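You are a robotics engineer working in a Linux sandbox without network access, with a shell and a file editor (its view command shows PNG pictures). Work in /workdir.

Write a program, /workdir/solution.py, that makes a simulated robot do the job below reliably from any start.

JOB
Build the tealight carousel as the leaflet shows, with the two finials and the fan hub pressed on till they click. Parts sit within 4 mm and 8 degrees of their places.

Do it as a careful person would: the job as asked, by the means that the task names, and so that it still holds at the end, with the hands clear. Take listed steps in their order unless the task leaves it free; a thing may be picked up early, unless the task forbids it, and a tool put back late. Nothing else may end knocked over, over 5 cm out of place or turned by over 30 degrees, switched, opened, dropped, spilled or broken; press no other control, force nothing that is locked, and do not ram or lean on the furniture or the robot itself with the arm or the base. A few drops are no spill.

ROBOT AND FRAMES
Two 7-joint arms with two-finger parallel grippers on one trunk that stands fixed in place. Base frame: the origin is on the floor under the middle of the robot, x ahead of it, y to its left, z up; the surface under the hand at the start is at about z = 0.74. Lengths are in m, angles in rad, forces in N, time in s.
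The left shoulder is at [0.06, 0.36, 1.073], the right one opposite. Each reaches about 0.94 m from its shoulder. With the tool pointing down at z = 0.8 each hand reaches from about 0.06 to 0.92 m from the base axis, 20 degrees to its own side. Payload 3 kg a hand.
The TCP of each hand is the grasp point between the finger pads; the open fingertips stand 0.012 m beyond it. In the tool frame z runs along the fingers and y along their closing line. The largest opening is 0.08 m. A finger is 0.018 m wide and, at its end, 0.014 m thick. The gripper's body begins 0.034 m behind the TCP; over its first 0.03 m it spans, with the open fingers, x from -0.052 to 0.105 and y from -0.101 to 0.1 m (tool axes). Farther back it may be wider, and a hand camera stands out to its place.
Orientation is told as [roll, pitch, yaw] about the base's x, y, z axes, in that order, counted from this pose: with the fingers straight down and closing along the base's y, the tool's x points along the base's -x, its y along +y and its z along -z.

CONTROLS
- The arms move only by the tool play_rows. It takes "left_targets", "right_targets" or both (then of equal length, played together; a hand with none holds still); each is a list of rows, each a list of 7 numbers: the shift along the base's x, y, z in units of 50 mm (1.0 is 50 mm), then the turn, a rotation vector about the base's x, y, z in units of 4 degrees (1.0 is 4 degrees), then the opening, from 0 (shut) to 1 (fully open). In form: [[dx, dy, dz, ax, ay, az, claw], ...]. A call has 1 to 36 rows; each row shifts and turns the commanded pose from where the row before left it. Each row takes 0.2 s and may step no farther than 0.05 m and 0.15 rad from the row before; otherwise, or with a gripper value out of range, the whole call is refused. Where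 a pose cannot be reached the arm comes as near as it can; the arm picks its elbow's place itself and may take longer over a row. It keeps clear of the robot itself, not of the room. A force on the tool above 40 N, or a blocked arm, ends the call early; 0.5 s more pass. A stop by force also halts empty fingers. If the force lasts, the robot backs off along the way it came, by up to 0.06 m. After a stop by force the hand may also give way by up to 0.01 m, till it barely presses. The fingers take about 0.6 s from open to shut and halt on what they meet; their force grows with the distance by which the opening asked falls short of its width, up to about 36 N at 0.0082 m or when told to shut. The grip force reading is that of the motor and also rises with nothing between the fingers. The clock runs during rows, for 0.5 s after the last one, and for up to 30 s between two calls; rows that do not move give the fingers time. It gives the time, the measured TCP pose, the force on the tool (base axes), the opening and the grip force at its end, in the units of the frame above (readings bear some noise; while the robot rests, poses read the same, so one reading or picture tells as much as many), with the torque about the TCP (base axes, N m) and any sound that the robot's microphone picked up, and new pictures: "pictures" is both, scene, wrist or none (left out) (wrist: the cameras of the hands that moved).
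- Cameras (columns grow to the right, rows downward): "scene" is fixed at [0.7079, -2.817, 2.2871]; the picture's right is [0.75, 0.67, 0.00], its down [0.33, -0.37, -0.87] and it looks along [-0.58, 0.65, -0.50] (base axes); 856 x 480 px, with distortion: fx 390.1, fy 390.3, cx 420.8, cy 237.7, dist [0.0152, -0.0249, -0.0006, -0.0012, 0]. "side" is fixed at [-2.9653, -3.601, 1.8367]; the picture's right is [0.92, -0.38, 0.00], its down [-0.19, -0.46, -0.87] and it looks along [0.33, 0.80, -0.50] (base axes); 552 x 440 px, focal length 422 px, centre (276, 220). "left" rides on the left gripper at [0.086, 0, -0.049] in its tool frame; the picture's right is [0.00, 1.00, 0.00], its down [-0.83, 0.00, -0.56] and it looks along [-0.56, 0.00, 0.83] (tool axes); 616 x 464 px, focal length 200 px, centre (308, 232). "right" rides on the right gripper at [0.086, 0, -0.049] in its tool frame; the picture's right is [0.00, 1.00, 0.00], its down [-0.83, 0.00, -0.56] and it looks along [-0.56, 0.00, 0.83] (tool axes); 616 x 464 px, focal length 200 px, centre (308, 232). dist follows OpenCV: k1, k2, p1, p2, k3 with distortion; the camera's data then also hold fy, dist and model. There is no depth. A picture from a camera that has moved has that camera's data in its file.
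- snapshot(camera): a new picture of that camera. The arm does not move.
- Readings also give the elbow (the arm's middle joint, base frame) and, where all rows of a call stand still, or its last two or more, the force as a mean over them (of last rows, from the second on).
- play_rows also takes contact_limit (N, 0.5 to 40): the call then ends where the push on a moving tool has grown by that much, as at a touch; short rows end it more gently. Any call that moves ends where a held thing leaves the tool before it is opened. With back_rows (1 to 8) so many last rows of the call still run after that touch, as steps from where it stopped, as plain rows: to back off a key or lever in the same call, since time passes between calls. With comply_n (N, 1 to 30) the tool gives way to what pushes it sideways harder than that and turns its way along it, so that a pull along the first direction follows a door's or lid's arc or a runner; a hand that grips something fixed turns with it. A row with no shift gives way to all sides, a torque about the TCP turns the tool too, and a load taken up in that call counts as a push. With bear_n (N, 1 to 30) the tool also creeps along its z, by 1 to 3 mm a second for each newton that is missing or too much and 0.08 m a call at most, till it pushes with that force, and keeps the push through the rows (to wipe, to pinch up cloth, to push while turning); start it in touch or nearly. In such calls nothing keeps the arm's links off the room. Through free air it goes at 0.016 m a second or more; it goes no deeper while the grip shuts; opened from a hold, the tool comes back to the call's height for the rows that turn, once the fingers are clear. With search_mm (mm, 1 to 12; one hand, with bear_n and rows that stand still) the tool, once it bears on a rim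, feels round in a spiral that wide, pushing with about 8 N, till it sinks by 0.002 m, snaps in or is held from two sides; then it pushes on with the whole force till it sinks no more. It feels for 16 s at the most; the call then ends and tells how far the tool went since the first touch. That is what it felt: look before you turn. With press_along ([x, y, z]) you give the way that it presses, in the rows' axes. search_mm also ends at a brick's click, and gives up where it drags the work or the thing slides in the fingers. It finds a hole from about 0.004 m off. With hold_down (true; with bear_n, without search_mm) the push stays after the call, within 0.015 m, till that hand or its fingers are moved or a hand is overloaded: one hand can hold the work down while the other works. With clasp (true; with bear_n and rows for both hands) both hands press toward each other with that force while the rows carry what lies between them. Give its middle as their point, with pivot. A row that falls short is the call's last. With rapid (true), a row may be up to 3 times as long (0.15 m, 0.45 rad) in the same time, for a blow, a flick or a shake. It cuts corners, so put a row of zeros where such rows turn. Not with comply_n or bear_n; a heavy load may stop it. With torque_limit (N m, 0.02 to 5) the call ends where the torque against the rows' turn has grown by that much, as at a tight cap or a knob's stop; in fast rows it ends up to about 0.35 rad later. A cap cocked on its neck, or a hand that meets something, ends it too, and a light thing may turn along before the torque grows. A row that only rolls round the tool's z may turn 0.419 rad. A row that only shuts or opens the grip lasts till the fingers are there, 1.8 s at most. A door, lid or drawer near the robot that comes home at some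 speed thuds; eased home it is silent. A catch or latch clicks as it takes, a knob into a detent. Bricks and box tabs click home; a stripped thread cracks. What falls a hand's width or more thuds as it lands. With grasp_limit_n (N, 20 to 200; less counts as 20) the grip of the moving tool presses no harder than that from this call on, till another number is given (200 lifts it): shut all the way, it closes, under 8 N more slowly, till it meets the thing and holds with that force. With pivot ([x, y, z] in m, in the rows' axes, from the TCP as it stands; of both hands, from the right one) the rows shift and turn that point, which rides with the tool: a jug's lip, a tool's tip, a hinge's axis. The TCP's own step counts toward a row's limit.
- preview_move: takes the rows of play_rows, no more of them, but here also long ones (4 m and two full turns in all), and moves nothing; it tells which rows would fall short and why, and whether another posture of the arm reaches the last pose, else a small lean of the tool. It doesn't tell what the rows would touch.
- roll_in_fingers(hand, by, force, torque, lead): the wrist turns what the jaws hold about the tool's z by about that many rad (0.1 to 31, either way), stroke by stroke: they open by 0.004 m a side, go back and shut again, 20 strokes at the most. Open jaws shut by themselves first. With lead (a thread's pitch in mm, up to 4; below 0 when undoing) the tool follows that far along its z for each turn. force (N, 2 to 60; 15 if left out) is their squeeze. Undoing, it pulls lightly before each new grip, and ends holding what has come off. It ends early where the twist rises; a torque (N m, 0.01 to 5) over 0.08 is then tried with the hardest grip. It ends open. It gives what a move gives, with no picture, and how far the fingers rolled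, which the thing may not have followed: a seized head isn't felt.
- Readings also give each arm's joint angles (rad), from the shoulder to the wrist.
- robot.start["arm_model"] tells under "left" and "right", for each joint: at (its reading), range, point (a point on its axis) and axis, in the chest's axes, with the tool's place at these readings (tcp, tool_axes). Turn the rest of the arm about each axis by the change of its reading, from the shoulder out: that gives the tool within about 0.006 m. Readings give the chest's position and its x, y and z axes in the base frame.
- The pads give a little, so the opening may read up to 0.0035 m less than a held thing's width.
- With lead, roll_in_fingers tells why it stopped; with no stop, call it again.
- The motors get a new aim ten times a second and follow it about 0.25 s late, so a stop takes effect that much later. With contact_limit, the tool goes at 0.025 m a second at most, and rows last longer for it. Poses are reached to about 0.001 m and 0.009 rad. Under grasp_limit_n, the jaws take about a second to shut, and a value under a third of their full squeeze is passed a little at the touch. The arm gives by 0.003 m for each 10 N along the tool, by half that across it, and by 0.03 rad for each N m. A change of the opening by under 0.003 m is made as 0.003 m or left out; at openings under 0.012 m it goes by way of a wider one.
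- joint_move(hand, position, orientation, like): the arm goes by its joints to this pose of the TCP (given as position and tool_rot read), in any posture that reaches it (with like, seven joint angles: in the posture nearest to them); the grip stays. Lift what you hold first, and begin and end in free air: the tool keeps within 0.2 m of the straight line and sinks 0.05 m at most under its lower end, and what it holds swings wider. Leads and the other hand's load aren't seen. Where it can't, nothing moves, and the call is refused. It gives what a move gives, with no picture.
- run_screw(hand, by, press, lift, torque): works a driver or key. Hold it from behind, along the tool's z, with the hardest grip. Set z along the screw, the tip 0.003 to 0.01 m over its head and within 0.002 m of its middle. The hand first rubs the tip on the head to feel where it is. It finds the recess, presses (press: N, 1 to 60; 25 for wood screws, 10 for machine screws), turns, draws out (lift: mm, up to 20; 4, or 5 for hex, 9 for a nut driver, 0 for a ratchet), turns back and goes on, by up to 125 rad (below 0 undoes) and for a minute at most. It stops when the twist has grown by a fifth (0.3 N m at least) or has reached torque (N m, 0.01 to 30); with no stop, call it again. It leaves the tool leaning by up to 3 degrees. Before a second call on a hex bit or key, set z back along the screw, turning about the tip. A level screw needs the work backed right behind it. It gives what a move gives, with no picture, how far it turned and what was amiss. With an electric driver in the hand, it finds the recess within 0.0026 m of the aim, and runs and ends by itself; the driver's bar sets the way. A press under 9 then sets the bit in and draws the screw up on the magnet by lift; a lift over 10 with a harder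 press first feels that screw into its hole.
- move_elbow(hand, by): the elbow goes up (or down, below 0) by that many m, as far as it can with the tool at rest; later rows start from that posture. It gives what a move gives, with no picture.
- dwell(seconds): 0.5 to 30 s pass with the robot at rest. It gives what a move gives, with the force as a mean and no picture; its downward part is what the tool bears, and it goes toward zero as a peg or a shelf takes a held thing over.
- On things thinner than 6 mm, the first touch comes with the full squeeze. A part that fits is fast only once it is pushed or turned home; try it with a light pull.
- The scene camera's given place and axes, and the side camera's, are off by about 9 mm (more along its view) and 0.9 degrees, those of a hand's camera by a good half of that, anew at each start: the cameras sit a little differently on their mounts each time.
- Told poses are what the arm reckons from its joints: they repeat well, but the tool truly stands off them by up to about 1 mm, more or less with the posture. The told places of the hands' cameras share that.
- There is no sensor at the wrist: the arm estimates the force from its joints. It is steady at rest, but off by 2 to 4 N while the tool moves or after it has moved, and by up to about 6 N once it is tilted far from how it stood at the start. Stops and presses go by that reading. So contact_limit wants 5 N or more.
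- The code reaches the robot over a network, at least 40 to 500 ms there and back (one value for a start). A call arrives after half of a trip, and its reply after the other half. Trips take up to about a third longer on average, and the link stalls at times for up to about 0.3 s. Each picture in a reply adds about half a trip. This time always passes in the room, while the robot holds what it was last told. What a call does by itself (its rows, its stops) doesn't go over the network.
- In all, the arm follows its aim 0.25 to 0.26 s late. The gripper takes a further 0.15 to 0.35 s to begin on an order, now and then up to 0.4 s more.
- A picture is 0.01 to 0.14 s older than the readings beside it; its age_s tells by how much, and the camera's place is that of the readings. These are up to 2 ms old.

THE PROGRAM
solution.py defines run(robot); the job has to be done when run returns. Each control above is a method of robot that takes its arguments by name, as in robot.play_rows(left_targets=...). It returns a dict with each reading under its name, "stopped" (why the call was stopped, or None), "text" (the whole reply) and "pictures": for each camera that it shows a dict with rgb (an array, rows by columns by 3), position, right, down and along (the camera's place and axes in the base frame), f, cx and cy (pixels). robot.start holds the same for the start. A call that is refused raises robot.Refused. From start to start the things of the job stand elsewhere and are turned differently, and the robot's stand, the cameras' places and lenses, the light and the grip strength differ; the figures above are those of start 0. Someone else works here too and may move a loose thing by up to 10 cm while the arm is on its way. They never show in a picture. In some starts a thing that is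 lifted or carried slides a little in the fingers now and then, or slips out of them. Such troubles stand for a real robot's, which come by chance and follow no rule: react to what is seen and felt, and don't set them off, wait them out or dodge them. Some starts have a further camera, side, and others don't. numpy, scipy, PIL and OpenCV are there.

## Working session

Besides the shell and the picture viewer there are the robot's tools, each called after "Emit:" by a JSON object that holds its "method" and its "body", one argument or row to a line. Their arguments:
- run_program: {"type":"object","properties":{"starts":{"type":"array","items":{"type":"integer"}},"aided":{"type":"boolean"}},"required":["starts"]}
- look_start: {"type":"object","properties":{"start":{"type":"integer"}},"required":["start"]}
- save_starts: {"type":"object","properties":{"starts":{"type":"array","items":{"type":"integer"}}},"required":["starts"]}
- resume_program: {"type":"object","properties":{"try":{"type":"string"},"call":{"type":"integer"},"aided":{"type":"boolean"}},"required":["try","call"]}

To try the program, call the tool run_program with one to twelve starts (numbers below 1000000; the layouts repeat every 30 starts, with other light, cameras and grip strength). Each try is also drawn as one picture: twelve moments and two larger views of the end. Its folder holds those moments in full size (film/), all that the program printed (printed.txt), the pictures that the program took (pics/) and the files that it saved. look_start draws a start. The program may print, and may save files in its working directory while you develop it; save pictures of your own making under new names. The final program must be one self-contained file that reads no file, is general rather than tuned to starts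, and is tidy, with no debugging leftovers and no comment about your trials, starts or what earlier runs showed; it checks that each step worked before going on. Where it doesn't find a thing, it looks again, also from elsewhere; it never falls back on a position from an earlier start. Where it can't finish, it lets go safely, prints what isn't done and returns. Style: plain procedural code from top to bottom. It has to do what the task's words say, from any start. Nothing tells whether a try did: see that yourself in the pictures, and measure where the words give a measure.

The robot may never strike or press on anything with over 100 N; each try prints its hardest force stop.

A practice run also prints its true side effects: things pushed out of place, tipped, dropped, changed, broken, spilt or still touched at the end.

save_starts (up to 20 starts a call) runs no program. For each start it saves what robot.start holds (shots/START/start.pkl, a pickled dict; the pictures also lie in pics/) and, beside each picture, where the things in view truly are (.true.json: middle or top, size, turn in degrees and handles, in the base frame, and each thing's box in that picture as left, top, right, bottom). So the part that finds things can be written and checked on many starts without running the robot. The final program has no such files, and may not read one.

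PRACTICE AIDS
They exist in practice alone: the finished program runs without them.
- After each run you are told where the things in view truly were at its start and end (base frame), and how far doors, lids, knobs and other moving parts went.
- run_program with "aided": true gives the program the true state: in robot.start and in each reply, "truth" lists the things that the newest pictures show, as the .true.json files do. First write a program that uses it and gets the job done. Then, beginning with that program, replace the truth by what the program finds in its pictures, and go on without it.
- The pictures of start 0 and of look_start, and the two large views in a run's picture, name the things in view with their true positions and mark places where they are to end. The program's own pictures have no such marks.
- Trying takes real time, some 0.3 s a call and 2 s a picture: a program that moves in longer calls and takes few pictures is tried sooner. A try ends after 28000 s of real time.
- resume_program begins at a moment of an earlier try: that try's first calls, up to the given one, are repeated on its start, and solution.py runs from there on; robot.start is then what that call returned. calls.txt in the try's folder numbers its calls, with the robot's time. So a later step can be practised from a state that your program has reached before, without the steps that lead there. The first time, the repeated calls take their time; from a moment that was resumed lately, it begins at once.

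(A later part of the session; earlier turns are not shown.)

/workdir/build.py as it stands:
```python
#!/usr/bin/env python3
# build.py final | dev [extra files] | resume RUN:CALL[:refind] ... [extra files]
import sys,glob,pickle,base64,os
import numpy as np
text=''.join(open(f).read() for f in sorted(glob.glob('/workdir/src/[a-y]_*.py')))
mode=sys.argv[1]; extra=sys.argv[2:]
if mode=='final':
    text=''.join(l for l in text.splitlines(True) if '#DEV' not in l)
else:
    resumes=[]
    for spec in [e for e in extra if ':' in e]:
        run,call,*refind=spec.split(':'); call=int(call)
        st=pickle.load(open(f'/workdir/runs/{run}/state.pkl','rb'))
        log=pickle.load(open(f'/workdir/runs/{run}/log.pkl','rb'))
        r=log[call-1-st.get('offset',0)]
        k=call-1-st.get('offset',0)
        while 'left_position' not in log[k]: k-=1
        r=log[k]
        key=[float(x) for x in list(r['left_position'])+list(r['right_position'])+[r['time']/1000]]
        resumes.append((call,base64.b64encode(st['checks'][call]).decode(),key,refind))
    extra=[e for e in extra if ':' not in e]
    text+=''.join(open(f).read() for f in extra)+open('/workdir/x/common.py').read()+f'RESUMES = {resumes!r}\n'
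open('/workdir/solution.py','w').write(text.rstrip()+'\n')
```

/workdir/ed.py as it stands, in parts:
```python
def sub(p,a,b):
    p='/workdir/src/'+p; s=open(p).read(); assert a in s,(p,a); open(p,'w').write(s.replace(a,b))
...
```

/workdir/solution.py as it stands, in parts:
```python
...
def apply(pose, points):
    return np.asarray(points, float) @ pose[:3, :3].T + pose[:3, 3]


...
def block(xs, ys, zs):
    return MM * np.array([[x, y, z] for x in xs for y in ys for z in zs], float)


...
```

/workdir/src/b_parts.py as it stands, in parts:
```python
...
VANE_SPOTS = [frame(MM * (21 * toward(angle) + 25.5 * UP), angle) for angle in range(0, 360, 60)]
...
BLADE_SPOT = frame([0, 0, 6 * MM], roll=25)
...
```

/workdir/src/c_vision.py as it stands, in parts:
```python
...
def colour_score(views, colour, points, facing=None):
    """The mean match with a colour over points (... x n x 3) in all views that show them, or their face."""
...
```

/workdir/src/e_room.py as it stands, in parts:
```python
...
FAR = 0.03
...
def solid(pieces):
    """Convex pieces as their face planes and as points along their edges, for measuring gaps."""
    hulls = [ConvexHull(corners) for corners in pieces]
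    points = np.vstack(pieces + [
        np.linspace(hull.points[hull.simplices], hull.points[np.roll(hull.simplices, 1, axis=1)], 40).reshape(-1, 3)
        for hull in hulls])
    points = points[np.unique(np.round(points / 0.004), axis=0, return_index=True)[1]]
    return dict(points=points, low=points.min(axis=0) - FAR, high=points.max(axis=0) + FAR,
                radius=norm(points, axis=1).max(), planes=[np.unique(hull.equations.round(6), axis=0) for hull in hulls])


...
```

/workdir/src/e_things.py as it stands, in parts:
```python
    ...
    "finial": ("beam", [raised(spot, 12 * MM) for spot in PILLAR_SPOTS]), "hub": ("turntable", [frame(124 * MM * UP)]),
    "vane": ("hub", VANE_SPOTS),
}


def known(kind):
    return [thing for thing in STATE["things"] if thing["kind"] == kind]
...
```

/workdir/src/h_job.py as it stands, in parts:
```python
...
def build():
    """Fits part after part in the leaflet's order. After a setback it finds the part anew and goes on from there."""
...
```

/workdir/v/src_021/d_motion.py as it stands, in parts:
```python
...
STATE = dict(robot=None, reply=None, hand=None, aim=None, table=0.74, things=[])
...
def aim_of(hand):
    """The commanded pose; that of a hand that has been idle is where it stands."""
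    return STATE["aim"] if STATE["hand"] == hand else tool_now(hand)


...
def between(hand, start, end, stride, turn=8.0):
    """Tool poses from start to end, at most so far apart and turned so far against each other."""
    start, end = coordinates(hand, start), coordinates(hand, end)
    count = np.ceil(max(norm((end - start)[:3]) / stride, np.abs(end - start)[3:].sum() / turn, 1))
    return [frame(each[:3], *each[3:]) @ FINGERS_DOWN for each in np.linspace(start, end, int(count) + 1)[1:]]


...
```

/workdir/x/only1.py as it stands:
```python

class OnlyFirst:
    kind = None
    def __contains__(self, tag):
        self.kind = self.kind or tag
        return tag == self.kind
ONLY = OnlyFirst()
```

Emit:
{"method": "resume_program", "body": {
  "try": "025_start120",
  "call": 208
}}

```text
start 120: the program ran to its end; ended at 531 s after 86 calls; force stops 0; side effects: none; picture: runs/037_start120/film.png
truly, at the start (base frame, m): carousel base middle [0.631, -0.041, 0.75], turned -84.0 degrees; carousel turntable middle [0.72, -0.365, 0.817], turned -90.0 degrees; green wooden tree middle [0.598, -0.479, 0.768], turned 2.0 degrees; green wooden tree middle [0.603, -0.353, 0.778], turned -90.0 degrees; green wooden tree middle [0.603, -0.406, 0.778], turned -90.0 degrees; turned pillar middle [0.75, -0.207, 0.808], turned -90.0 degrees; turned pillar middle [0.75, -0.263, 0.808], turned -90.0 degrees; cross beam middle [0.645, 0.204, 0.772], turned 1.0 degrees; fan vane middle [0.523, 0.297, 0.775], turned 91.0 degrees; fan vane middle [0.571, 0.298, 0.775], turned 91.0 degrees; fan vane middle [0.619, 0.299, 0.775], turned 91.0 degrees; fan vane middle [0.667, 0.3, 0.775], turned 91.0 degrees; fan vane middle [0.715, 0.301, 0.775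], turned 91.0 degrees; fan vane middle [0.763, 0.302, 0.775], turned 91.0 degrees; cream tealight middle [0.521, 0.137, 0.766], turned -14.0 degrees; cream tealight middle [0.583, 0.136, 0.766], turned 160.0 degrees
truly, at the end (base frame, m): carousel base middle [0.632, -0.041, 0.75], turned -84.0 degrees; carousel turntable middle [0.72, -0.365, 0.817], turned -90.0 degrees; green wooden tree middle [0.598, -0.479, 0.768], turned 2.0 degrees; green wooden tree middle [0.603, -0.353, 0.778], turned -90.0 degrees; green wooden tree middle [0.603, -0.406, 0.778], turned -90.0 degrees; turned pillar middle [0.75, -0.207, 0.808], turned -90.0 degrees; turned pillar middle [0.75, -0.263, 0.808], turned -90.0 degrees; cross beam middle [0.645, 0.204, 0.772], turned 1.0 degrees; fan vane middle [0.523, 0.297, 0.775], turned 91.0 degrees; fan vane middle [0.571, 0.298, 0.775], turned 91.0 degrees; fan vane middle [0.619, 0.299, 0.775], turned 91.0 degrees; fan vane middle [0.667, 0.3, 0.775], turned 91.0 degrees; fan vane middle [0.715, 0.301, 0.775], turned 91.0 degrees; fan vane middle [0.763, 0.302, 0.775], turned 91.0 degrees; cream tealight middle [0.581, -0.093, 0.761], turned -37.0 degrees; cream tealight middle [0.684, 0.012, 0.761], turned 167.0 degrees
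drag tealight at call 218 [-0.045  0.     0.   ]
setback tealight at call 252 shunt
enough
```

```bash
cd /workdir && cp -r src v/src_037 && ./build.py final && awk 'length>120{print FILENAME":"NR": "length": "$0}' solution.py; python3 - <<'EOF'
import ast,re
s=open('/workdir/solution.py').read(); t=ast.parse(s)
names=[n.name for n in t.body if isinstance(n,ast.FunctionDef)]+[x.id for n in t.body if isinstance(n,ast.Assign) for y in n.targets for x in ast.walk(y) if isinstance(x,ast.Name)]+[a.asname or a.name for n in t.body if isinstance(n,(ast.Import,ast.ImportFrom)) for a in n.names]
for n in names:
    if len(re.findall(r'\b'+n+r'\b',s))<2: print('unused',n)
print([n for n in set(names) if names.count(n)>1])
print(len(s.splitlines()))
EOF
python3 -m pyflakes solution.py 2>&1 | head
```

```text
solution.py:180: 121:         inside=np.vstack([block(range(-3, 50, 8), [0], [6]), apply(BLADE_SPOT, block((52, 70, 88), (-13, 0, 13), [0]))]),
solution.py:488: 121:     scores = [colour_score(views, colour, places[..., None, :] + (points - inside.mean(axis=0)) @ turns.swapaxes(-1, -2),
solution.py:589: 121:     poses = [each for start, end in zip([aim_of(hand)] + poses, poses) for each in between(hand, start, end, 0.048, 8.4)]
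solution.py:648: 121:                 radius=norm(points, axis=1).max(), planes=[np.unique(hull.equations.round(6), axis=0) for hull in hulls])
solution.py:765: 126:         STATE["reply"] = STATE["robot"].joint_move(hand=hand, position=home.tolist(), orientation=[0, 0, np.radians(bearing)],
solution.py:918: 139:     sway = 6 if tumbled or kind == "vane" or kind == "beam" and not thing["host"] else 2.5 if kind in ("pillar", "turntable", "hub") else 0
solution.py:1177: 123: # Where the pads may take each part, best at the first point, how wide it is there and how far it goes into its place (mm).
solution.py:1327: 121:     """Measures how the held part lies in the fingers, in which it may slide, swing or come square. Tells if it could."""
solution.py:1350: 123:     """Looks at a part from close by and lowers the fingers to this pose on it. Tells if it is there and they got there."""
solution.py:1506: 123:     """The hand, the pose of its shut fingers over a part's top and the slide that they can make; None if there is none."""
unused run
[]
1591
python3.13: No module named pyflakes
```

```bash
cd /workdir && python3 - <<'EOF'
from ed import *
sub('b_parts.py','''        inside=np.vstack([block(range(-3, 50, 8), [0], [6]), apply(BLADE_SPOT, block((52, 70, 88), (-13, 0, 13), [0]))]),
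''','''        inside=np.vstack([block(range(-3, 50, 8), [0], [6]),
                          apply(BLADE_SPOT, block((52, 70, 88), (-13, 0, 13), [0]))]),
''')
sub('c_vision.py','''    scores = [colour_score(views, colour, places[..., None, :] + (points - inside.mean(axis=0)) @ turns.swapaxes(-1, -2),
                           facing) for points in (inside, part.get("outside")) if points is not None]
''','''    offsets = [points - inside.mean(axis=0) for points in (inside, part.get("outside")) if points is not None]
    scores = [colour_score(views, colour, places[..., None, :] + each @ turns.swapaxes(-1, -2), facing)
              for each in offsets]
''')
sub('d_motion.py','''    poses = [each for start, end in zip([aim_of(hand)] + poses, poses) for each in between(hand, start, end, 0.048, 8.4)]
''','''    poses = [each for start, end in zip([aim_of(hand)] + poses, poses)
             for each in between(hand, start, end, 0.048, 8.4)]
''')
sub('e_room.py','''    return dict(points=points, low=points.min(axis=0) - FAR, high=points.max(axis=0) + FAR,
                radius=norm(points, axis=1).max(), planes=[np.unique(hull.equations.round(6), axis=0) for hull in hulls])
''','''    return dict(points=points, planes=[np.unique(hull.equations.round(6), axis=0) for hull in hulls],
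                low=points.min(axis=0) - FAR, high=points.max(axis=0) + FAR, radius=norm(points, axis=1).max())
''')
sub('e_room.py','''        STATE["reply"] = STATE["robot"].joint_move(hand=hand, position=home.tolist(), orientation=[0, 0, np.radians(bearing)],
                                                   like=[-np.radians(bearing), -0.2, 0, 2.3, 0, 1.0, 0])
''','''        STATE["reply"] = STATE["robot"].joint_move(
            hand=hand, position=home.tolist(), orientation=[0, 0, np.radians(bearing)],
            like=[-np.radians(bearing), -0.2, 0, 2.3, 0, 1.0, 0])
''')
sub('e_things.py','''    sway = 6 if tumbled or kind == "vane" or kind == "beam" and not thing["host"] else 2.5 if kind in ("pillar", "turntable", "hub") else 0
''','''    sway = 6 if tumbled or kind == "beam" and not thing["host"] else SWAYS.get(kind, 0)
''')
sub('e_things.py','''    "vane": ("hub", VANE_SPOTS),
}
''','''    "vane": ("hub", VANE_SPOTS),
}
# How far a part may lean in its hole or on its pin.
SWAYS = {"vane": 6, "pillar": 2.5, "turntable": 2.5, "hub": 2.5}
''')
sub('g_grasp.py','''# Where the pads may take each part, best at the first point, how wide it is there and how far it goes into its place (mm).''','''# Where the pads may take each part (the best point first), its width there and how far it goes into its place (mm).''')
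sub('h_job.py','''"""Measures how the held part lies in the fingers, in which it may slide, swing or come square. Tells if it could."""''','''"""Measures how the held part lies in the fingers, where it may slide, swing or come square. Tells if it could."""''')
sub('h_job.py','''"""Looks at a part from close by and lowers the fingers to this pose on it. Tells if it is there and they got there."""''','''"""Looks at a part from close by and lowers the fingers to this pose on it. Tells if they got there."""''')
sub('h_job.py','''"""The hand, the pose of its shut fingers over a part's top and the slide that they can make; None if there is none."""''','''"""A hand, the pose of its shut fingers over a part's top and a slide that they can make, if there is any."""''')
EOF
./build.py final && awk 'length>120{print FILENAME":"NR": "length": "$0}' solution.py; python3 -c "import solution"; ./build.py dev; python3 -c "import solution"
```

```text
(no output)
```

Emit:
{"method": "run_program", "body": {
  "starts": [132,133,134,135,136,137,138,139,140,141,142,143]
}}

```text
start 132: the program ran to its end; ended at 1185 s after 663 calls; force stops 0; side effects: none; picture: runs/038_start132/film.png
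truly, at the start (base frame, m): carousel base middle [0.504, 0.057, 0.75], turned -92.0 degrees; carousel turntable middle [0.588, -0.257, 0.817], turned -87.0 degrees; green wooden tree middle [0.468, -0.197, 0.778], turned -87.0 degrees; green wooden tree middle [0.566, -0.37, 0.768], turned 39.0 degrees; green wooden tree middle [0.473, -0.303, 0.778], turned -87.0 degrees; turned pillar middle [0.611, -0.097, 0.808], turned -87.0 degrees; turned pillar middle [0.613, -0.153, 0.808], turned -87.0 degrees; cross beam middle [0.483, 0.281, 0.772], turned -2.0 degrees; fan vane middle [0.366, 0.381, 0.775], turned 88.0 degrees; fan vane middle [0.414, 0.379, 0.775], turned 88.0 degrees; fan vane middle [0.462, 0.377, 0.775], turned 88.0 degrees; fan vane middle [0.51, 0.376, 0.775], turned 88.0 degrees; fan vane middle [0.558, 0.374, 0.775], turned 88.0 degrees; fan vane middle [0.606, 0.372, 0.775], turned 88.0 degrees; cream tealight middle [0.346, 0.214, 0.766], turned 31.0 degrees; cream tealight middle [0.419, 0.2, 0.766], turned -53.0 degrees
truly, at the end (base frame, m): carousel base middle [0.505, 0.057, 0.75], turned -92.0 degrees; carousel turntable middle [0.505, 0.056, 0.819], turned -92.0 degrees; green wooden tree middle [0.52, 0.029, 0.794], turned -156.0 degrees; green wooden tree middle [0.522, 0.083, 0.794], turned 82.0 degrees; green wooden tree middle [0.474, 0.058, 0.794], turned 3.0 degrees; turned pillar middle [0.508, 0.137, 0.81], turned -44.0 degrees; turned pillar middle [0.502, -0.023, 0.81], turned -60.0 degrees; cross beam middle [0.505, 0.057, 0.861], turned -92.0 degrees; fan vane middle [0.562, 0.019, 0.908], turned -33.0 degrees; fan vane middle [0.446, 0.026, 0.909], turned -153.0 degrees; fan vane middle [0.45, 0.092, 0.909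], turned 147.0 degrees; fan vane middle [0.502, -0.011, 0.908], turned -93.0 degrees; fan vane middle [0.51, 0.123, 0.909], turned 87.0 degrees; fan vane middle [0.566, 0.086, 0.908], turned 27.0 degrees; cream tealight middle [0.564, 0.102, 0.761], turned 28.0 degrees; cream tealight middle [0.56, 0.006, 0.761], turned -55.0 degrees
setback finial at call 407 
The carousel is built.

start 133: the program ran to its end; ended at 1067 s after 648 calls; force stops 0; side effects: none; picture: runs/038_start133/film.png
truly, at the start (base frame, m): carousel base middle [0.484, -0.005, 0.75], turned -93.0 degrees; carousel turntable middle [0.57, -0.315, 0.817], turned -90.0 degrees; green wooden tree middle [0.453, -0.25, 0.778], turned -90.0 degrees; green wooden tree middle [0.453, -0.303, 0.778], turned -90.0 degrees; green wooden tree middle [0.427, -0.422, 0.768], turned 4.0 degrees; turned pillar middle [0.6, -0.157, 0.808], turned -90.0 degrees; turned pillar middle [0.6, -0.213, 0.808], turned -90.0 degrees; cross beam middle [0.491, 0.235, 0.772], turned -2.0 degrees; fan vane middle [0.375, 0.335, 0.775], turned 88.0 degrees; fan vane middle [0.423, 0.333, 0.775], turned 88.0 degrees; fan vane middle [0.471, 0.331, 0.775], turned 88.0 degrees; fan vane middle [0.519, 0.33, 0.775], turned 88.0 degrees; fan vane middle [0.567, 0.328, 0.775], turned 88.0 degrees; fan vane middle [0.615, 0.326, 0.775], turned 88.0 degrees; cream tealight middle [0.391, 0.137, 0.758], turned -91.0 degrees; cream tealight middle [0.472, 0.186, 0.766], turned 6.0 degrees
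truly, at the end (base frame, m): carousel base middle [0.484, -0.004, 0.75], turned -95.0 degrees; carousel turntable middle [0.484, -0.004, 0.819], turned -93.0 degrees; green wooden tree middle [0.453, -0.002, 0.794], turned -2.0 degrees; green wooden tree middle [0.498, -0.032, 0.794], turned 176.0 degrees; green wooden tree middle [0.501, 0.022, 0.794], turned 44.0 degrees; turned pillar middle [0.491, 0.076, 0.81], turned -48.0 degrees; turned pillar middle [0.477, -0.084, 0.81], turned -66.0 degrees; cross beam middle [0.484, -0.004, 0.861], turned -95.0 degrees; fan vane middle [0.48, -0.071, 0.909], turned -94.0 degrees; fan vane middle [0.429, 0.033, 0.909], turned 146.0 degrees; fan vane middle [0.489, 0.063, 0.909], turned 86.0 degrees; fan vane middle [0.545, 0.025, 0.909], turned 26.0 degrees; fan vane middle [0.54, -0.041, 0.908], turned -34.0 degrees; fan vane middle [0.425, -0.034, 0.909], turned -154.0 degrees; cream tealight middle [0.431, 0.048, 0.761], turned -94.0 degrees; cream tealight middle [0.544, 0.038, 0.761], turned -13.0 degrees
The carousel is built.

start 134: the program ran to its end; ended at 1053 s after 646 calls; force stops 0; side effects: none; picture: runs/038_start134/film.png
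truly, at the start (base frame, m): carousel base middle [0.623, 0.059, 0.75], turned -92.0 degrees; carousel turntable middle [0.67, -0.265, 0.817], turned -90.0 degrees; green wooden tree middle [0.553, -0.2, 0.778], turned -90.0 degrees; green wooden tree middle [0.553, -0.253, 0.778], turned -90.0 degrees; green wooden tree middle [0.518, -0.358, 0.768], turned 21.0 degrees; turned pillar middle [0.7, -0.107, 0.808], turned -90.0 degrees; turned pillar middle [0.7, -0.163, 0.808], turned -90.0 degrees; cross beam middle [0.589, 0.28, 0.772], turned 1.0 degrees; fan vane middle [0.468, 0.375, 0.775], turned 91.0 degrees; fan vane middle [0.516, 0.375, 0.775], turned 91.0 degrees; fan vane middle [0.564, 0.376, 0.775], turned 91.0 degrees; fan vane middle [0.612, 0.376, 0.775], turned 91.0 degrees; fan vane middle [0.66, 0.377, 0.775], turned 91.0 degrees; fan vane middle [0.708, 0.378, 0.775], turned 91.0 degrees; cream tealight middle [0.492, 0.201, 0.766], turned 90.0 degrees; cream tealight middle [0.555, 0.219, 0.766], turned -89.0 degrees
truly, at the end (base frame, m): carousel base middle [0.624, 0.058, 0.75], turned -92.0 degrees; carousel turntable middle [0.624, 0.058, 0.819], turned -91.0 degrees; green wooden tree middle [0.64, 0.085, 0.794], turned -61.0 degrees; green wooden tree middle [0.639, 0.032, 0.794], turned 177.0 degrees; green wooden tree middle [0.593, 0.059, 0.794], turned 97.0 degrees; turned pillar middle [0.626, 0.138, 0.81], turned -76.0 degrees; turned pillar middle [0.622, -0.021, 0.81], turned -78.0 degrees; cross beam middle [0.624, 0.058, 0.861], turned -92.0 degrees; fan vane middle [0.682, 0.024, 0.908], turned -30.0 degrees; fan vane middle [0.567, 0.025, 0.909], turned -150.0 degrees; fan vane middle [0.683, 0.091, 0.909], turned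 30.0 degrees; fan vane middle [0.625, 0.125, 0.909], turned 90.0 degrees; fan vane middle [0.567, 0.092, 0.909], turned 150.0 degrees; fan vane middle [0.624, -0.009, 0.909], turned -90.0 degrees; cream tealight middle [0.682, 0.104, 0.761], turned 89.0 degrees; cream tealight middle [0.566, 0.012, 0.761], turned -105.0 degrees
The carousel is built.

start 135: the program ran to its end; ended at 1149 s after 731 calls; force stops 0; side effects: none; picture: runs/038_start135/film.png
truly, at the start (base frame, m): carousel base middle [0.668, 0.11, 0.75], turned -90.0 degrees; carousel turntable middle [0.72, -0.215, 0.817], turned -90.0 degrees; green wooden tree middle [0.603, -0.15, 0.778], turned -90.0 degrees; green wooden tree middle [0.603, -0.203, 0.778], turned -90.0 degrees; green wooden tree middle [0.64, -0.325, 0.768], turned -85.0 degrees; turned pillar middle [0.75, -0.057, 0.808], turned -90.0 degrees; turned pillar middle [0.75, -0.113, 0.808], turned -90.0 degrees; cross beam middle [0.638, 0.333, 0.772], turned 0.0 degrees; fan vane middle [0.518, 0.429, 0.775], turned 90.0 degrees; fan vane middle [0.566, 0.429, 0.775], turned 90.0 degrees; fan vane middle [0.614, 0.429, 0.775], turned 90.0 degrees; fan vane middle [0.662, 0.429, 0.775], turned 90.0 degrees; fan vane middle [0.71, 0.429, 0.775], turned 90.0 degrees; fan vane middle [0.758, 0.429, 0.775], turned 90.0 degrees; cream tealight middle [0.49, 0.281, 0.766], turned 5.0 degrees; cream tealight middle [0.603, 0.272, 0.766], turned -90.0 degrees
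truly, at the end (base frame, m): carousel base middle [0.669, 0.11, 0.75], turned -90.0 degrees; carousel turntable middle [0.669, 0.109, 0.819], turned -92.0 degrees; green wooden tree middle [0.683, 0.082, 0.794], turned -3.0 degrees; green wooden tree middle [0.686, 0.136, 0.794], turned 89.0 degrees; green wooden tree middle [0.638, 0.111, 0.794], turned 17.0 degrees; turned pillar middle [0.669, 0.19, 0.81], turned -75.0 degrees; turned pillar middle [0.669, 0.03, 0.81], turned -76.0 degrees; cross beam middle [0.669, 0.109, 0.861], turned -90.0 degrees; fan vane middle [0.67, 0.042, 0.908], turned -90.0 degrees; fan vane middle [0.728, 0.075, 0.908], turned -30.0 degrees; fan vane middle [0.612, 0.075, 0.909], turned -150.0 degrees; fan vane middle [0.67, 0.175, 0.909], turned 90.0 degrees; fan vane middle [0.612, 0.142, 0.91], turned 150.0 degrees; fan vane middle [0.728, 0.142, 0.909], turned 30.0 degrees; cream tealight middle [0.726, 0.157, 0.761], turned 5.0 degrees; cream tealight middle [0.725, 0.062, 0.761], turned -152.0 degrees
setback tealight at call 111 
setback tealight at call 194 
setback tree at call 306 
The carousel is built.

start 136: the program ran to its end; ended at 77 s after 42 calls; force stops 0; side effects: none; picture: runs/038_start136/film.png
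truly, at the start (base frame, m): carousel base middle [0.581, 0.009, 0.75], turned -89.0 degrees; carousel turntable middle [0.62, -0.315, 0.817], turned -90.0 degrees; green wooden tree middle [0.503, -0.25, 0.778], turned -90.0 degrees; green wooden tree middle [0.576, -0.425, 0.768], turned -148.0 degrees; green wooden tree middle [0.503, -0.356, 0.778], turned -90.0 degrees; turned pillar middle [0.65, -0.157, 0.808], turned -90.0 degrees; turned pillar middle [0.65, -0.213, 0.808], turned -90.0 degrees; cross beam middle [0.538, 0.233, 0.772], turned 0.0 degrees; fan vane middle [0.418, 0.329, 0.775], turned 90.0 degrees; fan vane middle [0.466, 0.329, 0.775], turned 90.0 degrees; fan vane middle [0.514, 0.329, 0.775], turned 90.0 degrees; fan vane middle [0.562, 0.329, 0.775], turned 90.0 degrees; fan vane middle [0.61, 0.329, 0.775], turned 90.0 degrees; fan vane middle [0.658, 0.329, 0.775], turned 90.0 degrees; cream tealight middle [0.401, 0.153, 0.766], turned 19.0 degrees; cream tealight middle [0.497, 0.154, 0.766], turned -143.0 degrees
truly, at the end (base frame, m): carousel base middle [0.581, 0.009, 0.75], turned -89.0 degrees; carousel turntable middle [0.62, -0.315, 0.817], turned -90.0 degrees; green wooden tree middle [0.503, -0.25, 0.778], turned -90.0 degrees; green wooden tree middle [0.576, -0.425, 0.768], turned -148.0 degrees; green wooden tree middle [0.503, -0.356, 0.778], turned -90.0 degrees; turned pillar middle [0.65, -0.157, 0.808], turned -90.0 degrees; turned pillar middle [0.65, -0.213, 0.808], turned -90.0 degrees; cross beam middle [0.538, 0.233, 0.772], turned 0.0 degrees; fan vane middle [0.418, 0.329, 0.775], turned 90.0 degrees; fan vane middle [0.466, 0.329, 0.775], turned 90.0 degrees; fan vane middle [0.514, 0.329, 0.775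], turned 90.0 degrees; fan vane middle [0.562, 0.329, 0.775], turned 90.0 degrees; fan vane middle [0.61, 0.329, 0.775], turned 90.0 degrees; fan vane middle [0.658, 0.329, 0.775], turned 90.0 degrees; cream tealight middle [0.401, 0.153, 0.766], turned 19.0 degrees; cream tealight middle [0.497, 0.154, 0.766], turned -143.0 degrees
Not done: tealight, turntable, tree, pillar, beam, finial, hub, vane

start 137: the program ran to its end; ended at 1132 s after 645 calls; force stops 0; side effects: none; picture: runs/038_start137/film.png
truly, at the start (base frame, m): carousel base middle [0.561, 0.133, 0.75], turned -93.0 degrees; carousel turntable middle [0.635, -0.219, 0.817], turned -89.0 degrees; green wooden tree middle [0.517, -0.156, 0.778], turned -89.0 degrees; green wooden tree middle [0.469, -0.324, 0.768], turned 78.0 degrees; green wooden tree middle [0.519, -0.262, 0.778], turned -89.0 degrees; turned pillar middle [0.663, -0.061, 0.808], turned -89.0 degrees; turned pillar middle [0.664, -0.117, 0.808], turned -89.0 degrees; cross beam middle [0.546, 0.377, 0.772], turned 1.0 degrees; fan vane middle [0.424, 0.471, 0.775], turned 91.0 degrees; fan vane middle [0.472, 0.472, 0.775], turned 91.0 degrees; fan vane middle [0.52, 0.472, 0.775], turned 91.0 degrees; fan vane middle [0.568, 0.473, 0.775], turned 91.0 degrees; fan vane middle [0.616, 0.474, 0.775], turned 91.0 degrees; fan vane middle [0.664, 0.474, 0.775], turned 91.0 degrees; cream tealight middle [0.414, 0.379, 0.766], turned 164.0 degrees; cream tealight middle [0.417, 0.278, 0.759], turned -42.0 degrees
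truly, at the end (base frame, m): carousel base middle [0.561, 0.132, 0.75], turned -93.0 degrees; carousel turntable middle [0.561, 0.132, 0.819], turned -95.0 degrees; green wooden tree middle [0.579, 0.158, 0.794], turned 117.0 degrees; green wooden tree middle [0.53, 0.135, 0.794], turned 132.0 degrees; green wooden tree middle [0.574, 0.104, 0.794], turned 174.0 degrees; turned pillar middle [0.557, 0.053, 0.81], turned -77.0 degrees; turned pillar middle [0.565, 0.212, 0.81], turned -32.0 degrees; cross beam middle [0.562, 0.132, 0.861], turned -93.0 degrees; fan vane middle [0.558, 0.065, 0.908], turned -93.0 degrees; fan vane middle [0.617, 0.095, 0.908], turned -33.0 degrees; fan vane middle [0.506, 0.168, 0.909], turned 146.0 degrees; fan vane middle [0.565, 0.198, 0.909], turned 87.0 degrees; fan vane middle [0.621, 0.161, 0.909], turned 27.0 degrees; fan vane middle [0.502, 0.102, 0.909], turned -154.0 degrees; cream tealight middle [0.507, 0.182, 0.761], turned 147.0 degrees; cream tealight middle [0.616, 0.082, 0.761], turned -52.0 degrees
The carousel is built.

start 138: the program ran to its end; ended at 1355 s after 734 calls; force stops 0; side effects: none; picture: runs/038_start138/film.png
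truly, at the start (base frame, m): carousel base middle [0.627, 0.165, 0.75], turned -88.0 degrees; carousel turntable middle [0.67, -0.165, 0.817], turned -90.0 degrees; green wooden tree middle [0.67, -0.271, 0.768], turned 151.0 degrees; green wooden tree middle [0.553, -0.153, 0.778], turned -90.0 degrees; green wooden tree middle [0.528, -0.253, 0.768], turned 103.0 degrees; turned pillar middle [0.7, -0.007, 0.808], turned -90.0 degrees; turned pillar middle [0.7, -0.063, 0.808], turned -90.0 degrees; cross beam middle [0.589, 0.387, 0.772], turned 2.0 degrees; fan vane middle [0.466, 0.478, 0.775], turned 92.0 degrees; fan vane middle [0.514, 0.48, 0.775], turned 92.0 degrees; fan vane middle [0.562, 0.482, 0.775], turned 92.0 degrees; fan vane middle [0.61, 0.483, 0.775], turned 92.0 degrees; fan vane middle [0.658, 0.485, 0.775], turned 92.0 degrees; fan vane middle [0.706, 0.487, 0.775], turned 92.0 degrees; cream tealight middle [0.466, 0.275, 0.759], turned -1.0 degrees; cream tealight middle [0.544, 0.311, 0.766], turned -135.0 degrees
truly, at the end (base frame, m): carousel base middle [0.628, 0.165, 0.75], turned -88.0 degrees; carousel turntable middle [0.628, 0.165, 0.819], turned -91.0 degrees; green wooden tree middle [0.644, 0.191, 0.794], turned 15.0 degrees; green wooden tree middle [0.643, 0.137, 0.794], turned -3.0 degrees; green wooden tree middle [0.597, 0.165, 0.794], turned 164.0 degrees; turned pillar middle [0.631, 0.085, 0.81], turned -74.0 degrees; turned pillar middle [0.625, 0.244, 0.81], turned -73.0 degrees; cross beam middle [0.628, 0.164, 0.861], turned -88.0 degrees; fan vane middle [0.628, 0.098, 0.909], turned -91.0 degrees; fan vane middle [0.686, 0.131, 0.908], turned -31.0 degrees; fan vane middle [0.629, 0.231, 0.909], turned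 89.0 degrees; fan vane middle [0.571, 0.198, 0.909], turned 149.0 degrees; fan vane middle [0.686, 0.197, 0.909], turned 29.0 degrees; fan vane middle [0.57, 0.131, 0.909], turned -151.0 degrees; cream tealight middle [0.57, 0.209, 0.761], turned 65.0 degrees; cream tealight middle [0.684, 0.214, 0.761], turned -148.0 degrees
setback tealight at call 140 shunt
drag tealight at call 193 [-0.01  -0.017  0.   ]
setback tealight at call 227 shunt
The carousel is built.

start 139: the program ran to its end; ended at 1146 s after 700 calls; force stops 0; side effects: none; picture: runs/038_start139/film.png
truly, at the start (base frame, m): carousel base middle [0.535, 0.104, 0.75], turned -88.0 degrees; carousel turntable middle [0.57, -0.215, 0.817], turned -90.0 degrees; green wooden tree middle [0.453, -0.15, 0.778], turned -90.0 degrees; green wooden tree middle [0.591, -0.314, 0.768], turned -1.0 degrees; green wooden tree middle [0.392, -0.311, 0.768], turned 103.0 degrees; turned pillar middle [0.6, -0.057, 0.808], turned -90.0 degrees; turned pillar middle [0.6, -0.113, 0.808], turned -90.0 degrees; cross beam middle [0.488, 0.333, 0.772], turned 0.0 degrees; fan vane middle [0.368, 0.429, 0.775], turned 90.0 degrees; fan vane middle [0.416, 0.429, 0.775], turned 90.0 degrees; fan vane middle [0.464, 0.429, 0.775], turned 90.0 degrees; fan vane middle [0.512, 0.429, 0.775], turned 90.0 degrees; fan vane middle [0.56, 0.429, 0.775], turned 90.0 degrees; fan vane middle [0.608, 0.429, 0.775], turned 90.0 degrees; cream tealight middle [0.339, 0.331, 0.766], turned 126.0 degrees; cream tealight middle [0.453, 0.272, 0.766], turned -90.0 degrees
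truly, at the end (base frame, m): carousel base middle [0.536, 0.104, 0.75], turned -88.0 degrees; carousel turntable middle [0.537, 0.104, 0.819], turned -89.0 degrees; green wooden tree middle [0.552, 0.132, 0.794], turned 79.0 degrees; green wooden tree middle [0.553, 0.078, 0.794], turned -116.0 degrees; green wooden tree middle [0.506, 0.103, 0.794], turned -180.0 degrees; turned pillar middle [0.539, 0.024, 0.81], turned -89.0 degrees; turned pillar middle [0.534, 0.184, 0.81], turned -43.0 degrees; cross beam middle [0.537, 0.104, 0.861], turned -88.0 degrees; fan vane middle [0.597, 0.075, 0.908], turned -26.0 degrees; fan vane middle [0.542, 0.037, 0.909], turned -86.0 degrees; fan vane middle [0.477, 0.133, 0.909], turned 154.0 degrees; fan vane middle [0.482, 0.066, 0.909], turned -146.0 degrees; fan vane middle [0.532, 0.171, 0.909], turned 94.0 degrees; fan vane middle [0.593, 0.141, 0.908], turned 34.0 degrees; cream tealight middle [0.481, 0.054, 0.761], turned 82.0 degrees; cream tealight middle [0.592, 0.153, 0.761], turned -91.0 degrees
setback tealight at call 135 
setback tealight at call 192 
The carousel is built.

start 140: the program ran to its end; ended at 1044 s after 640 calls; force stops 0; side effects: none; picture: runs/038_start140/film.png
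truly, at the start (base frame, m): carousel base middle [0.524, -0.021, 0.75], turned -95.0 degrees; carousel turntable middle [0.62, -0.365, 0.817], turned -90.0 degrees; green wooden tree middle [0.503, -0.3, 0.778], turned -90.0 degrees; green wooden tree middle [0.503, -0.353, 0.778], turned -90.0 degrees; green wooden tree middle [0.424, -0.46, 0.768], turned -85.0 degrees; turned pillar middle [0.65, -0.207, 0.808], turned -90.0 degrees; turned pillar middle [0.65, -0.263, 0.808], turned -90.0 degrees; cross beam middle [0.529, 0.217, 0.772], turned -8.0 degrees; fan vane middle [0.423, 0.328, 0.775], turned 82.0 degrees; fan vane middle [0.471, 0.322, 0.775], turned 82.0 degrees; fan vane middle [0.518, 0.315, 0.775], turned 82.0 degrees; fan vane middle [0.566, 0.308, 0.775], turned 82.0 degrees; fan vane middle [0.613, 0.302, 0.775], turned 82.0 degrees; fan vane middle [0.661, 0.295, 0.775], turned 82.0 degrees; cream tealight middle [0.39, 0.135, 0.758], turned 102.0 degrees; cream tealight middle [0.485, 0.161, 0.766], turned -98.0 degrees
truly, at the end (base frame, m): carousel base middle [0.525, -0.021, 0.75], turned -95.0 degrees; carousel turntable middle [0.525, -0.021, 0.819], turned -97.0 degrees; green wooden tree middle [0.537, -0.049, 0.794], turned 173.0 degrees; green wooden tree middle [0.494, -0.017, 0.794], turned 55.0 degrees; green wooden tree middle [0.543, 0.003, 0.794], turned -78.0 degrees; turned pillar middle [0.518, -0.101, 0.81], turned -84.0 degrees; turned pillar middle [0.532, 0.058, 0.81], turned -36.0 degrees; cross beam middle [0.525, -0.021, 0.861], turned -95.0 degrees; fan vane middle [0.471, 0.018, 0.909], turned 144.0 degrees; fan vane middle [0.532, 0.045, 0.909], turned 84.0 degrees; fan vane middle [0.464, -0.049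, 0.909], turned -156.0 degrees; fan vane middle [0.518, -0.088, 0.908], turned -96.0 degrees; fan vane middle [0.586, 0.005, 0.909], turned 24.0 degrees; fan vane middle [0.579, -0.061, 0.908], turned -36.0 degrees; cream tealight middle [0.577, -0.074, 0.761], turned 109.0 degrees; cream tealight middle [0.464, -0.064, 0.761], turned -118.0 degrees
The carousel is built.

start 141: the program ran to its end; ended at 1107 s after 664 calls; force stops 0; side effects: none; picture: runs/038_start141/film.png
truly, at the start (base frame, m): carousel base middle [0.479, 0.101, 0.75], turned -92.0 degrees; carousel turntable middle [0.57, -0.215, 0.817], turned -90.0 degrees; green wooden tree middle [0.453, -0.15, 0.778], turned -90.0 degrees; green wooden tree middle [0.453, -0.203, 0.778], turned -90.0 degrees; green wooden tree middle [0.381, -0.304, 0.768], turned 63.0 degrees; turned pillar middle [0.6, -0.057, 0.808], turned -90.0 degrees; turned pillar middle [0.6, -0.113, 0.808], turned -90.0 degrees; cross beam middle [0.488, 0.333, 0.772], turned 0.0 degrees; fan vane middle [0.368, 0.429, 0.775], turned 90.0 degrees; fan vane middle [0.416, 0.429, 0.775], turned 90.0 degrees; fan vane middle [0.464, 0.429, 0.775], turned 90.0 degrees; fan vane middle [0.512, 0.429, 0.775], turned 90.0 degrees; fan vane middle [0.56, 0.429, 0.775], turned 90.0 degrees; fan vane middle [0.608, 0.429, 0.775], turned 90.0 degrees; cream tealight middle [0.378, 0.247, 0.766], turned -104.0 degrees; cream tealight middle [0.453, 0.272, 0.766], turned -90.0 degrees
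truly, at the end (base frame, m): carousel base middle [0.481, 0.1, 0.75], turned -95.0 degrees; carousel turntable middle [0.482, 0.1, 0.819], turned -97.0 degrees; green wooden tree middle [0.5, 0.125, 0.794], turned 69.0 degrees; green wooden tree middle [0.451, 0.104, 0.794], turned 117.0 degrees; turned pillar middle [0.489, 0.179, 0.81], turned -50.0 degrees; turned pillar middle [0.475, 0.02, 0.81], turned -81.0 degrees; cross beam middle [0.481, 0.099, 0.861], turned -95.0 degrees; fan vane middle [0.537, 0.061, 0.908], turned -35.0 degrees; fan vane middle [0.428, 0.138, 0.909], turned 145.0 degrees; fan vane middle [0.488, 0.166, 0.909], turned 85.0 degrees; fan vane middle [0.543, 0.128, 0.908], turned 25.0 degrees; fan vane middle [0.422, 0.071, 0.909], turned -155.0 degrees; fan vane middle [0.477, 0.033, 0.909], turned -95.0 degrees; cream tealight middle [0.421, 0.058, 0.761], turned -137.0 degrees; cream tealight middle [0.534, 0.047, 0.761], turned -111.0 degrees; cream tealight middle [0.543, 0.142, 0.761], turned -93.0 degrees
setback tealight at call 158 
The carousel is built.

start 142: the program ran to its end; ended at 1186 s after 712 calls; force stops 0; side effects: none; picture: runs/038_start142/film.png
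truly, at the start (base frame, m): carousel base middle [0.595, 0.171, 0.75], turned -88.0 degrees; carousel turntable middle [0.67, -0.165, 0.817], turned -90.0 degrees; green wooden tree middle [0.579, -0.28, 0.768], turned -139.0 degrees; green wooden tree middle [0.553, -0.153, 0.778], turned -90.0 degrees; green wooden tree middle [0.531, -0.276, 0.768], turned -162.0 degrees; turned pillar middle [0.7, -0.007, 0.808], turned -90.0 degrees; turned pillar middle [0.7, -0.063, 0.808], turned -90.0 degrees; cross beam middle [0.585, 0.408, 0.772], turned -7.0 degrees; fan vane middle [0.478, 0.519, 0.775], turned 83.0 degrees; fan vane middle [0.525, 0.512, 0.775], turned 83.0 degrees; fan vane middle [0.573, 0.506, 0.775], turned 83.0 degrees; fan vane middle [0.621, 0.5, 0.775], turned 83.0 degrees; fan vane middle [0.668, 0.494, 0.775], turned 83.0 degrees; fan vane middle [0.716, 0.488, 0.775], turned 83.0 degrees; cream tealight middle [0.473, 0.361, 0.766], turned -97.0 degrees; cream tealight middle [0.542, 0.352, 0.766], turned -97.0 degrees
truly, at the end (base frame, m): carousel base middle [0.595, 0.171, 0.75], turned -88.0 degrees; carousel turntable middle [0.596, 0.171, 0.819], turned -92.0 degrees; green wooden tree middle [0.612, 0.197, 0.794], turned 36.0 degrees; green wooden tree middle [0.61, 0.144, 0.794], turned 57.0 degrees; green wooden tree middle [0.565, 0.172, 0.794], turned -135.0 degrees; turned pillar middle [0.593, 0.251, 0.81], turned -73.0 degrees; turned pillar middle [0.598, 0.091, 0.81], turned -73.0 degrees; cross beam middle [0.596, 0.17, 0.861], turned -88.0 degrees; fan vane middle [0.597, 0.104, 0.909], turned -90.0 degrees; fan vane middle [0.597, 0.237, 0.909], turned 90.0 degrees; fan vane middle [0.538, 0.204, 0.909],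 turned 150.0 degrees; fan vane middle [0.654, 0.204, 0.908], turned 30.0 degrees; fan vane middle [0.539, 0.137, 0.909], turned -150.0 degrees; fan vane middle [0.654, 0.137, 0.908], turned -30.0 degrees; cream tealight middle [0.537, 0.216, 0.761], turned -111.0 degrees; cream tealight middle [0.651, 0.221, 0.761], turned -111.0 degrees
setback tealight at call 167 shunt
setback tree at call 287 
The carousel is built.

start 143: the program ran to its end; ended at 1237 s after 699 calls; force stops 0; side effects: none; picture: runs/038_start143/film.png
truly, at the start (base frame, m): carousel base middle [0.617, 0.114, 0.75], turned -93.0 degrees; carousel turntable middle [0.679, -0.203, 0.817], turned -88.0 degrees; green wooden tree middle [0.559, -0.143, 0.778], turned -88.0 degrees; green wooden tree middle [0.561, -0.196, 0.778], turned -88.0 degrees; green wooden tree middle [0.585, -0.322, 0.768], turned -95.0 degrees; turned pillar middle [0.703, -0.044, 0.808], turned -88.0 degrees; turned pillar middle [0.705, -0.1, 0.808], turned -88.0 degrees; cross beam middle [0.592, 0.355, 0.772], turned -1.0 degrees; fan vane middle [0.474, 0.453, 0.775], turned 89.0 degrees; fan vane middle [0.522, 0.452, 0.775], turned 89.0 degrees; fan vane middle [0.57, 0.451, 0.775], turned 89.0 degrees; fan vane middle [0.618, 0.45, 0.775], turned 89.0 degrees; fan vane middle [0.666, 0.45, 0.775], turned 89.0 degrees; fan vane middle [0.714, 0.449, 0.775], turned 89.0 degrees; cream tealight middle [0.443, 0.34, 0.766], turned -37.0 degrees; cream tealight middle [0.549, 0.247, 0.759], turned -2.0 degrees
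truly, at the end (base frame, m): carousel base middle [0.618, 0.114, 0.75], turned -93.0 degrees; carousel turntable middle [0.618, 0.114, 0.819], turned -98.0 degrees; green wooden tree middle [0.637, 0.138, 0.794], turned 117.0 degrees; green wooden tree middle [0.63, 0.085, 0.794], turned -5.0 degrees; green wooden tree middle [0.587, 0.118, 0.794], turned 5.0 degrees; turned pillar middle [0.613, 0.034, 0.81], turned -78.0 degrees; turned pillar middle [0.623, 0.193, 0.81], turned -75.0 degrees; cross beam middle [0.618, 0.113, 0.861], turned -93.0 degrees; fan vane middle [0.613, 0.047, 0.909], turned -95.0 degrees; fan vane middle [0.673, 0.075, 0.908], turned -35.0 degrees; fan vane middle [0.679, 0.141, 0.909], turned 25.0 degrees; fan vane middle [0.625, 0.18, 0.909], turned 85.0 degrees; fan vane middle [0.564, 0.152, 0.909], turned 145.0 degrees; fan vane middle [0.558, 0.085, 0.909], turned -155.0 degrees; cream tealight middle [0.559, 0.069, 0.761], turned -46.0 degrees; cream tealight middle [0.671, 0.062, 0.761], turned -42.0 degrees
setback tealight at call 135 
setback tealight at call 193 shunt
The carousel is built.
```

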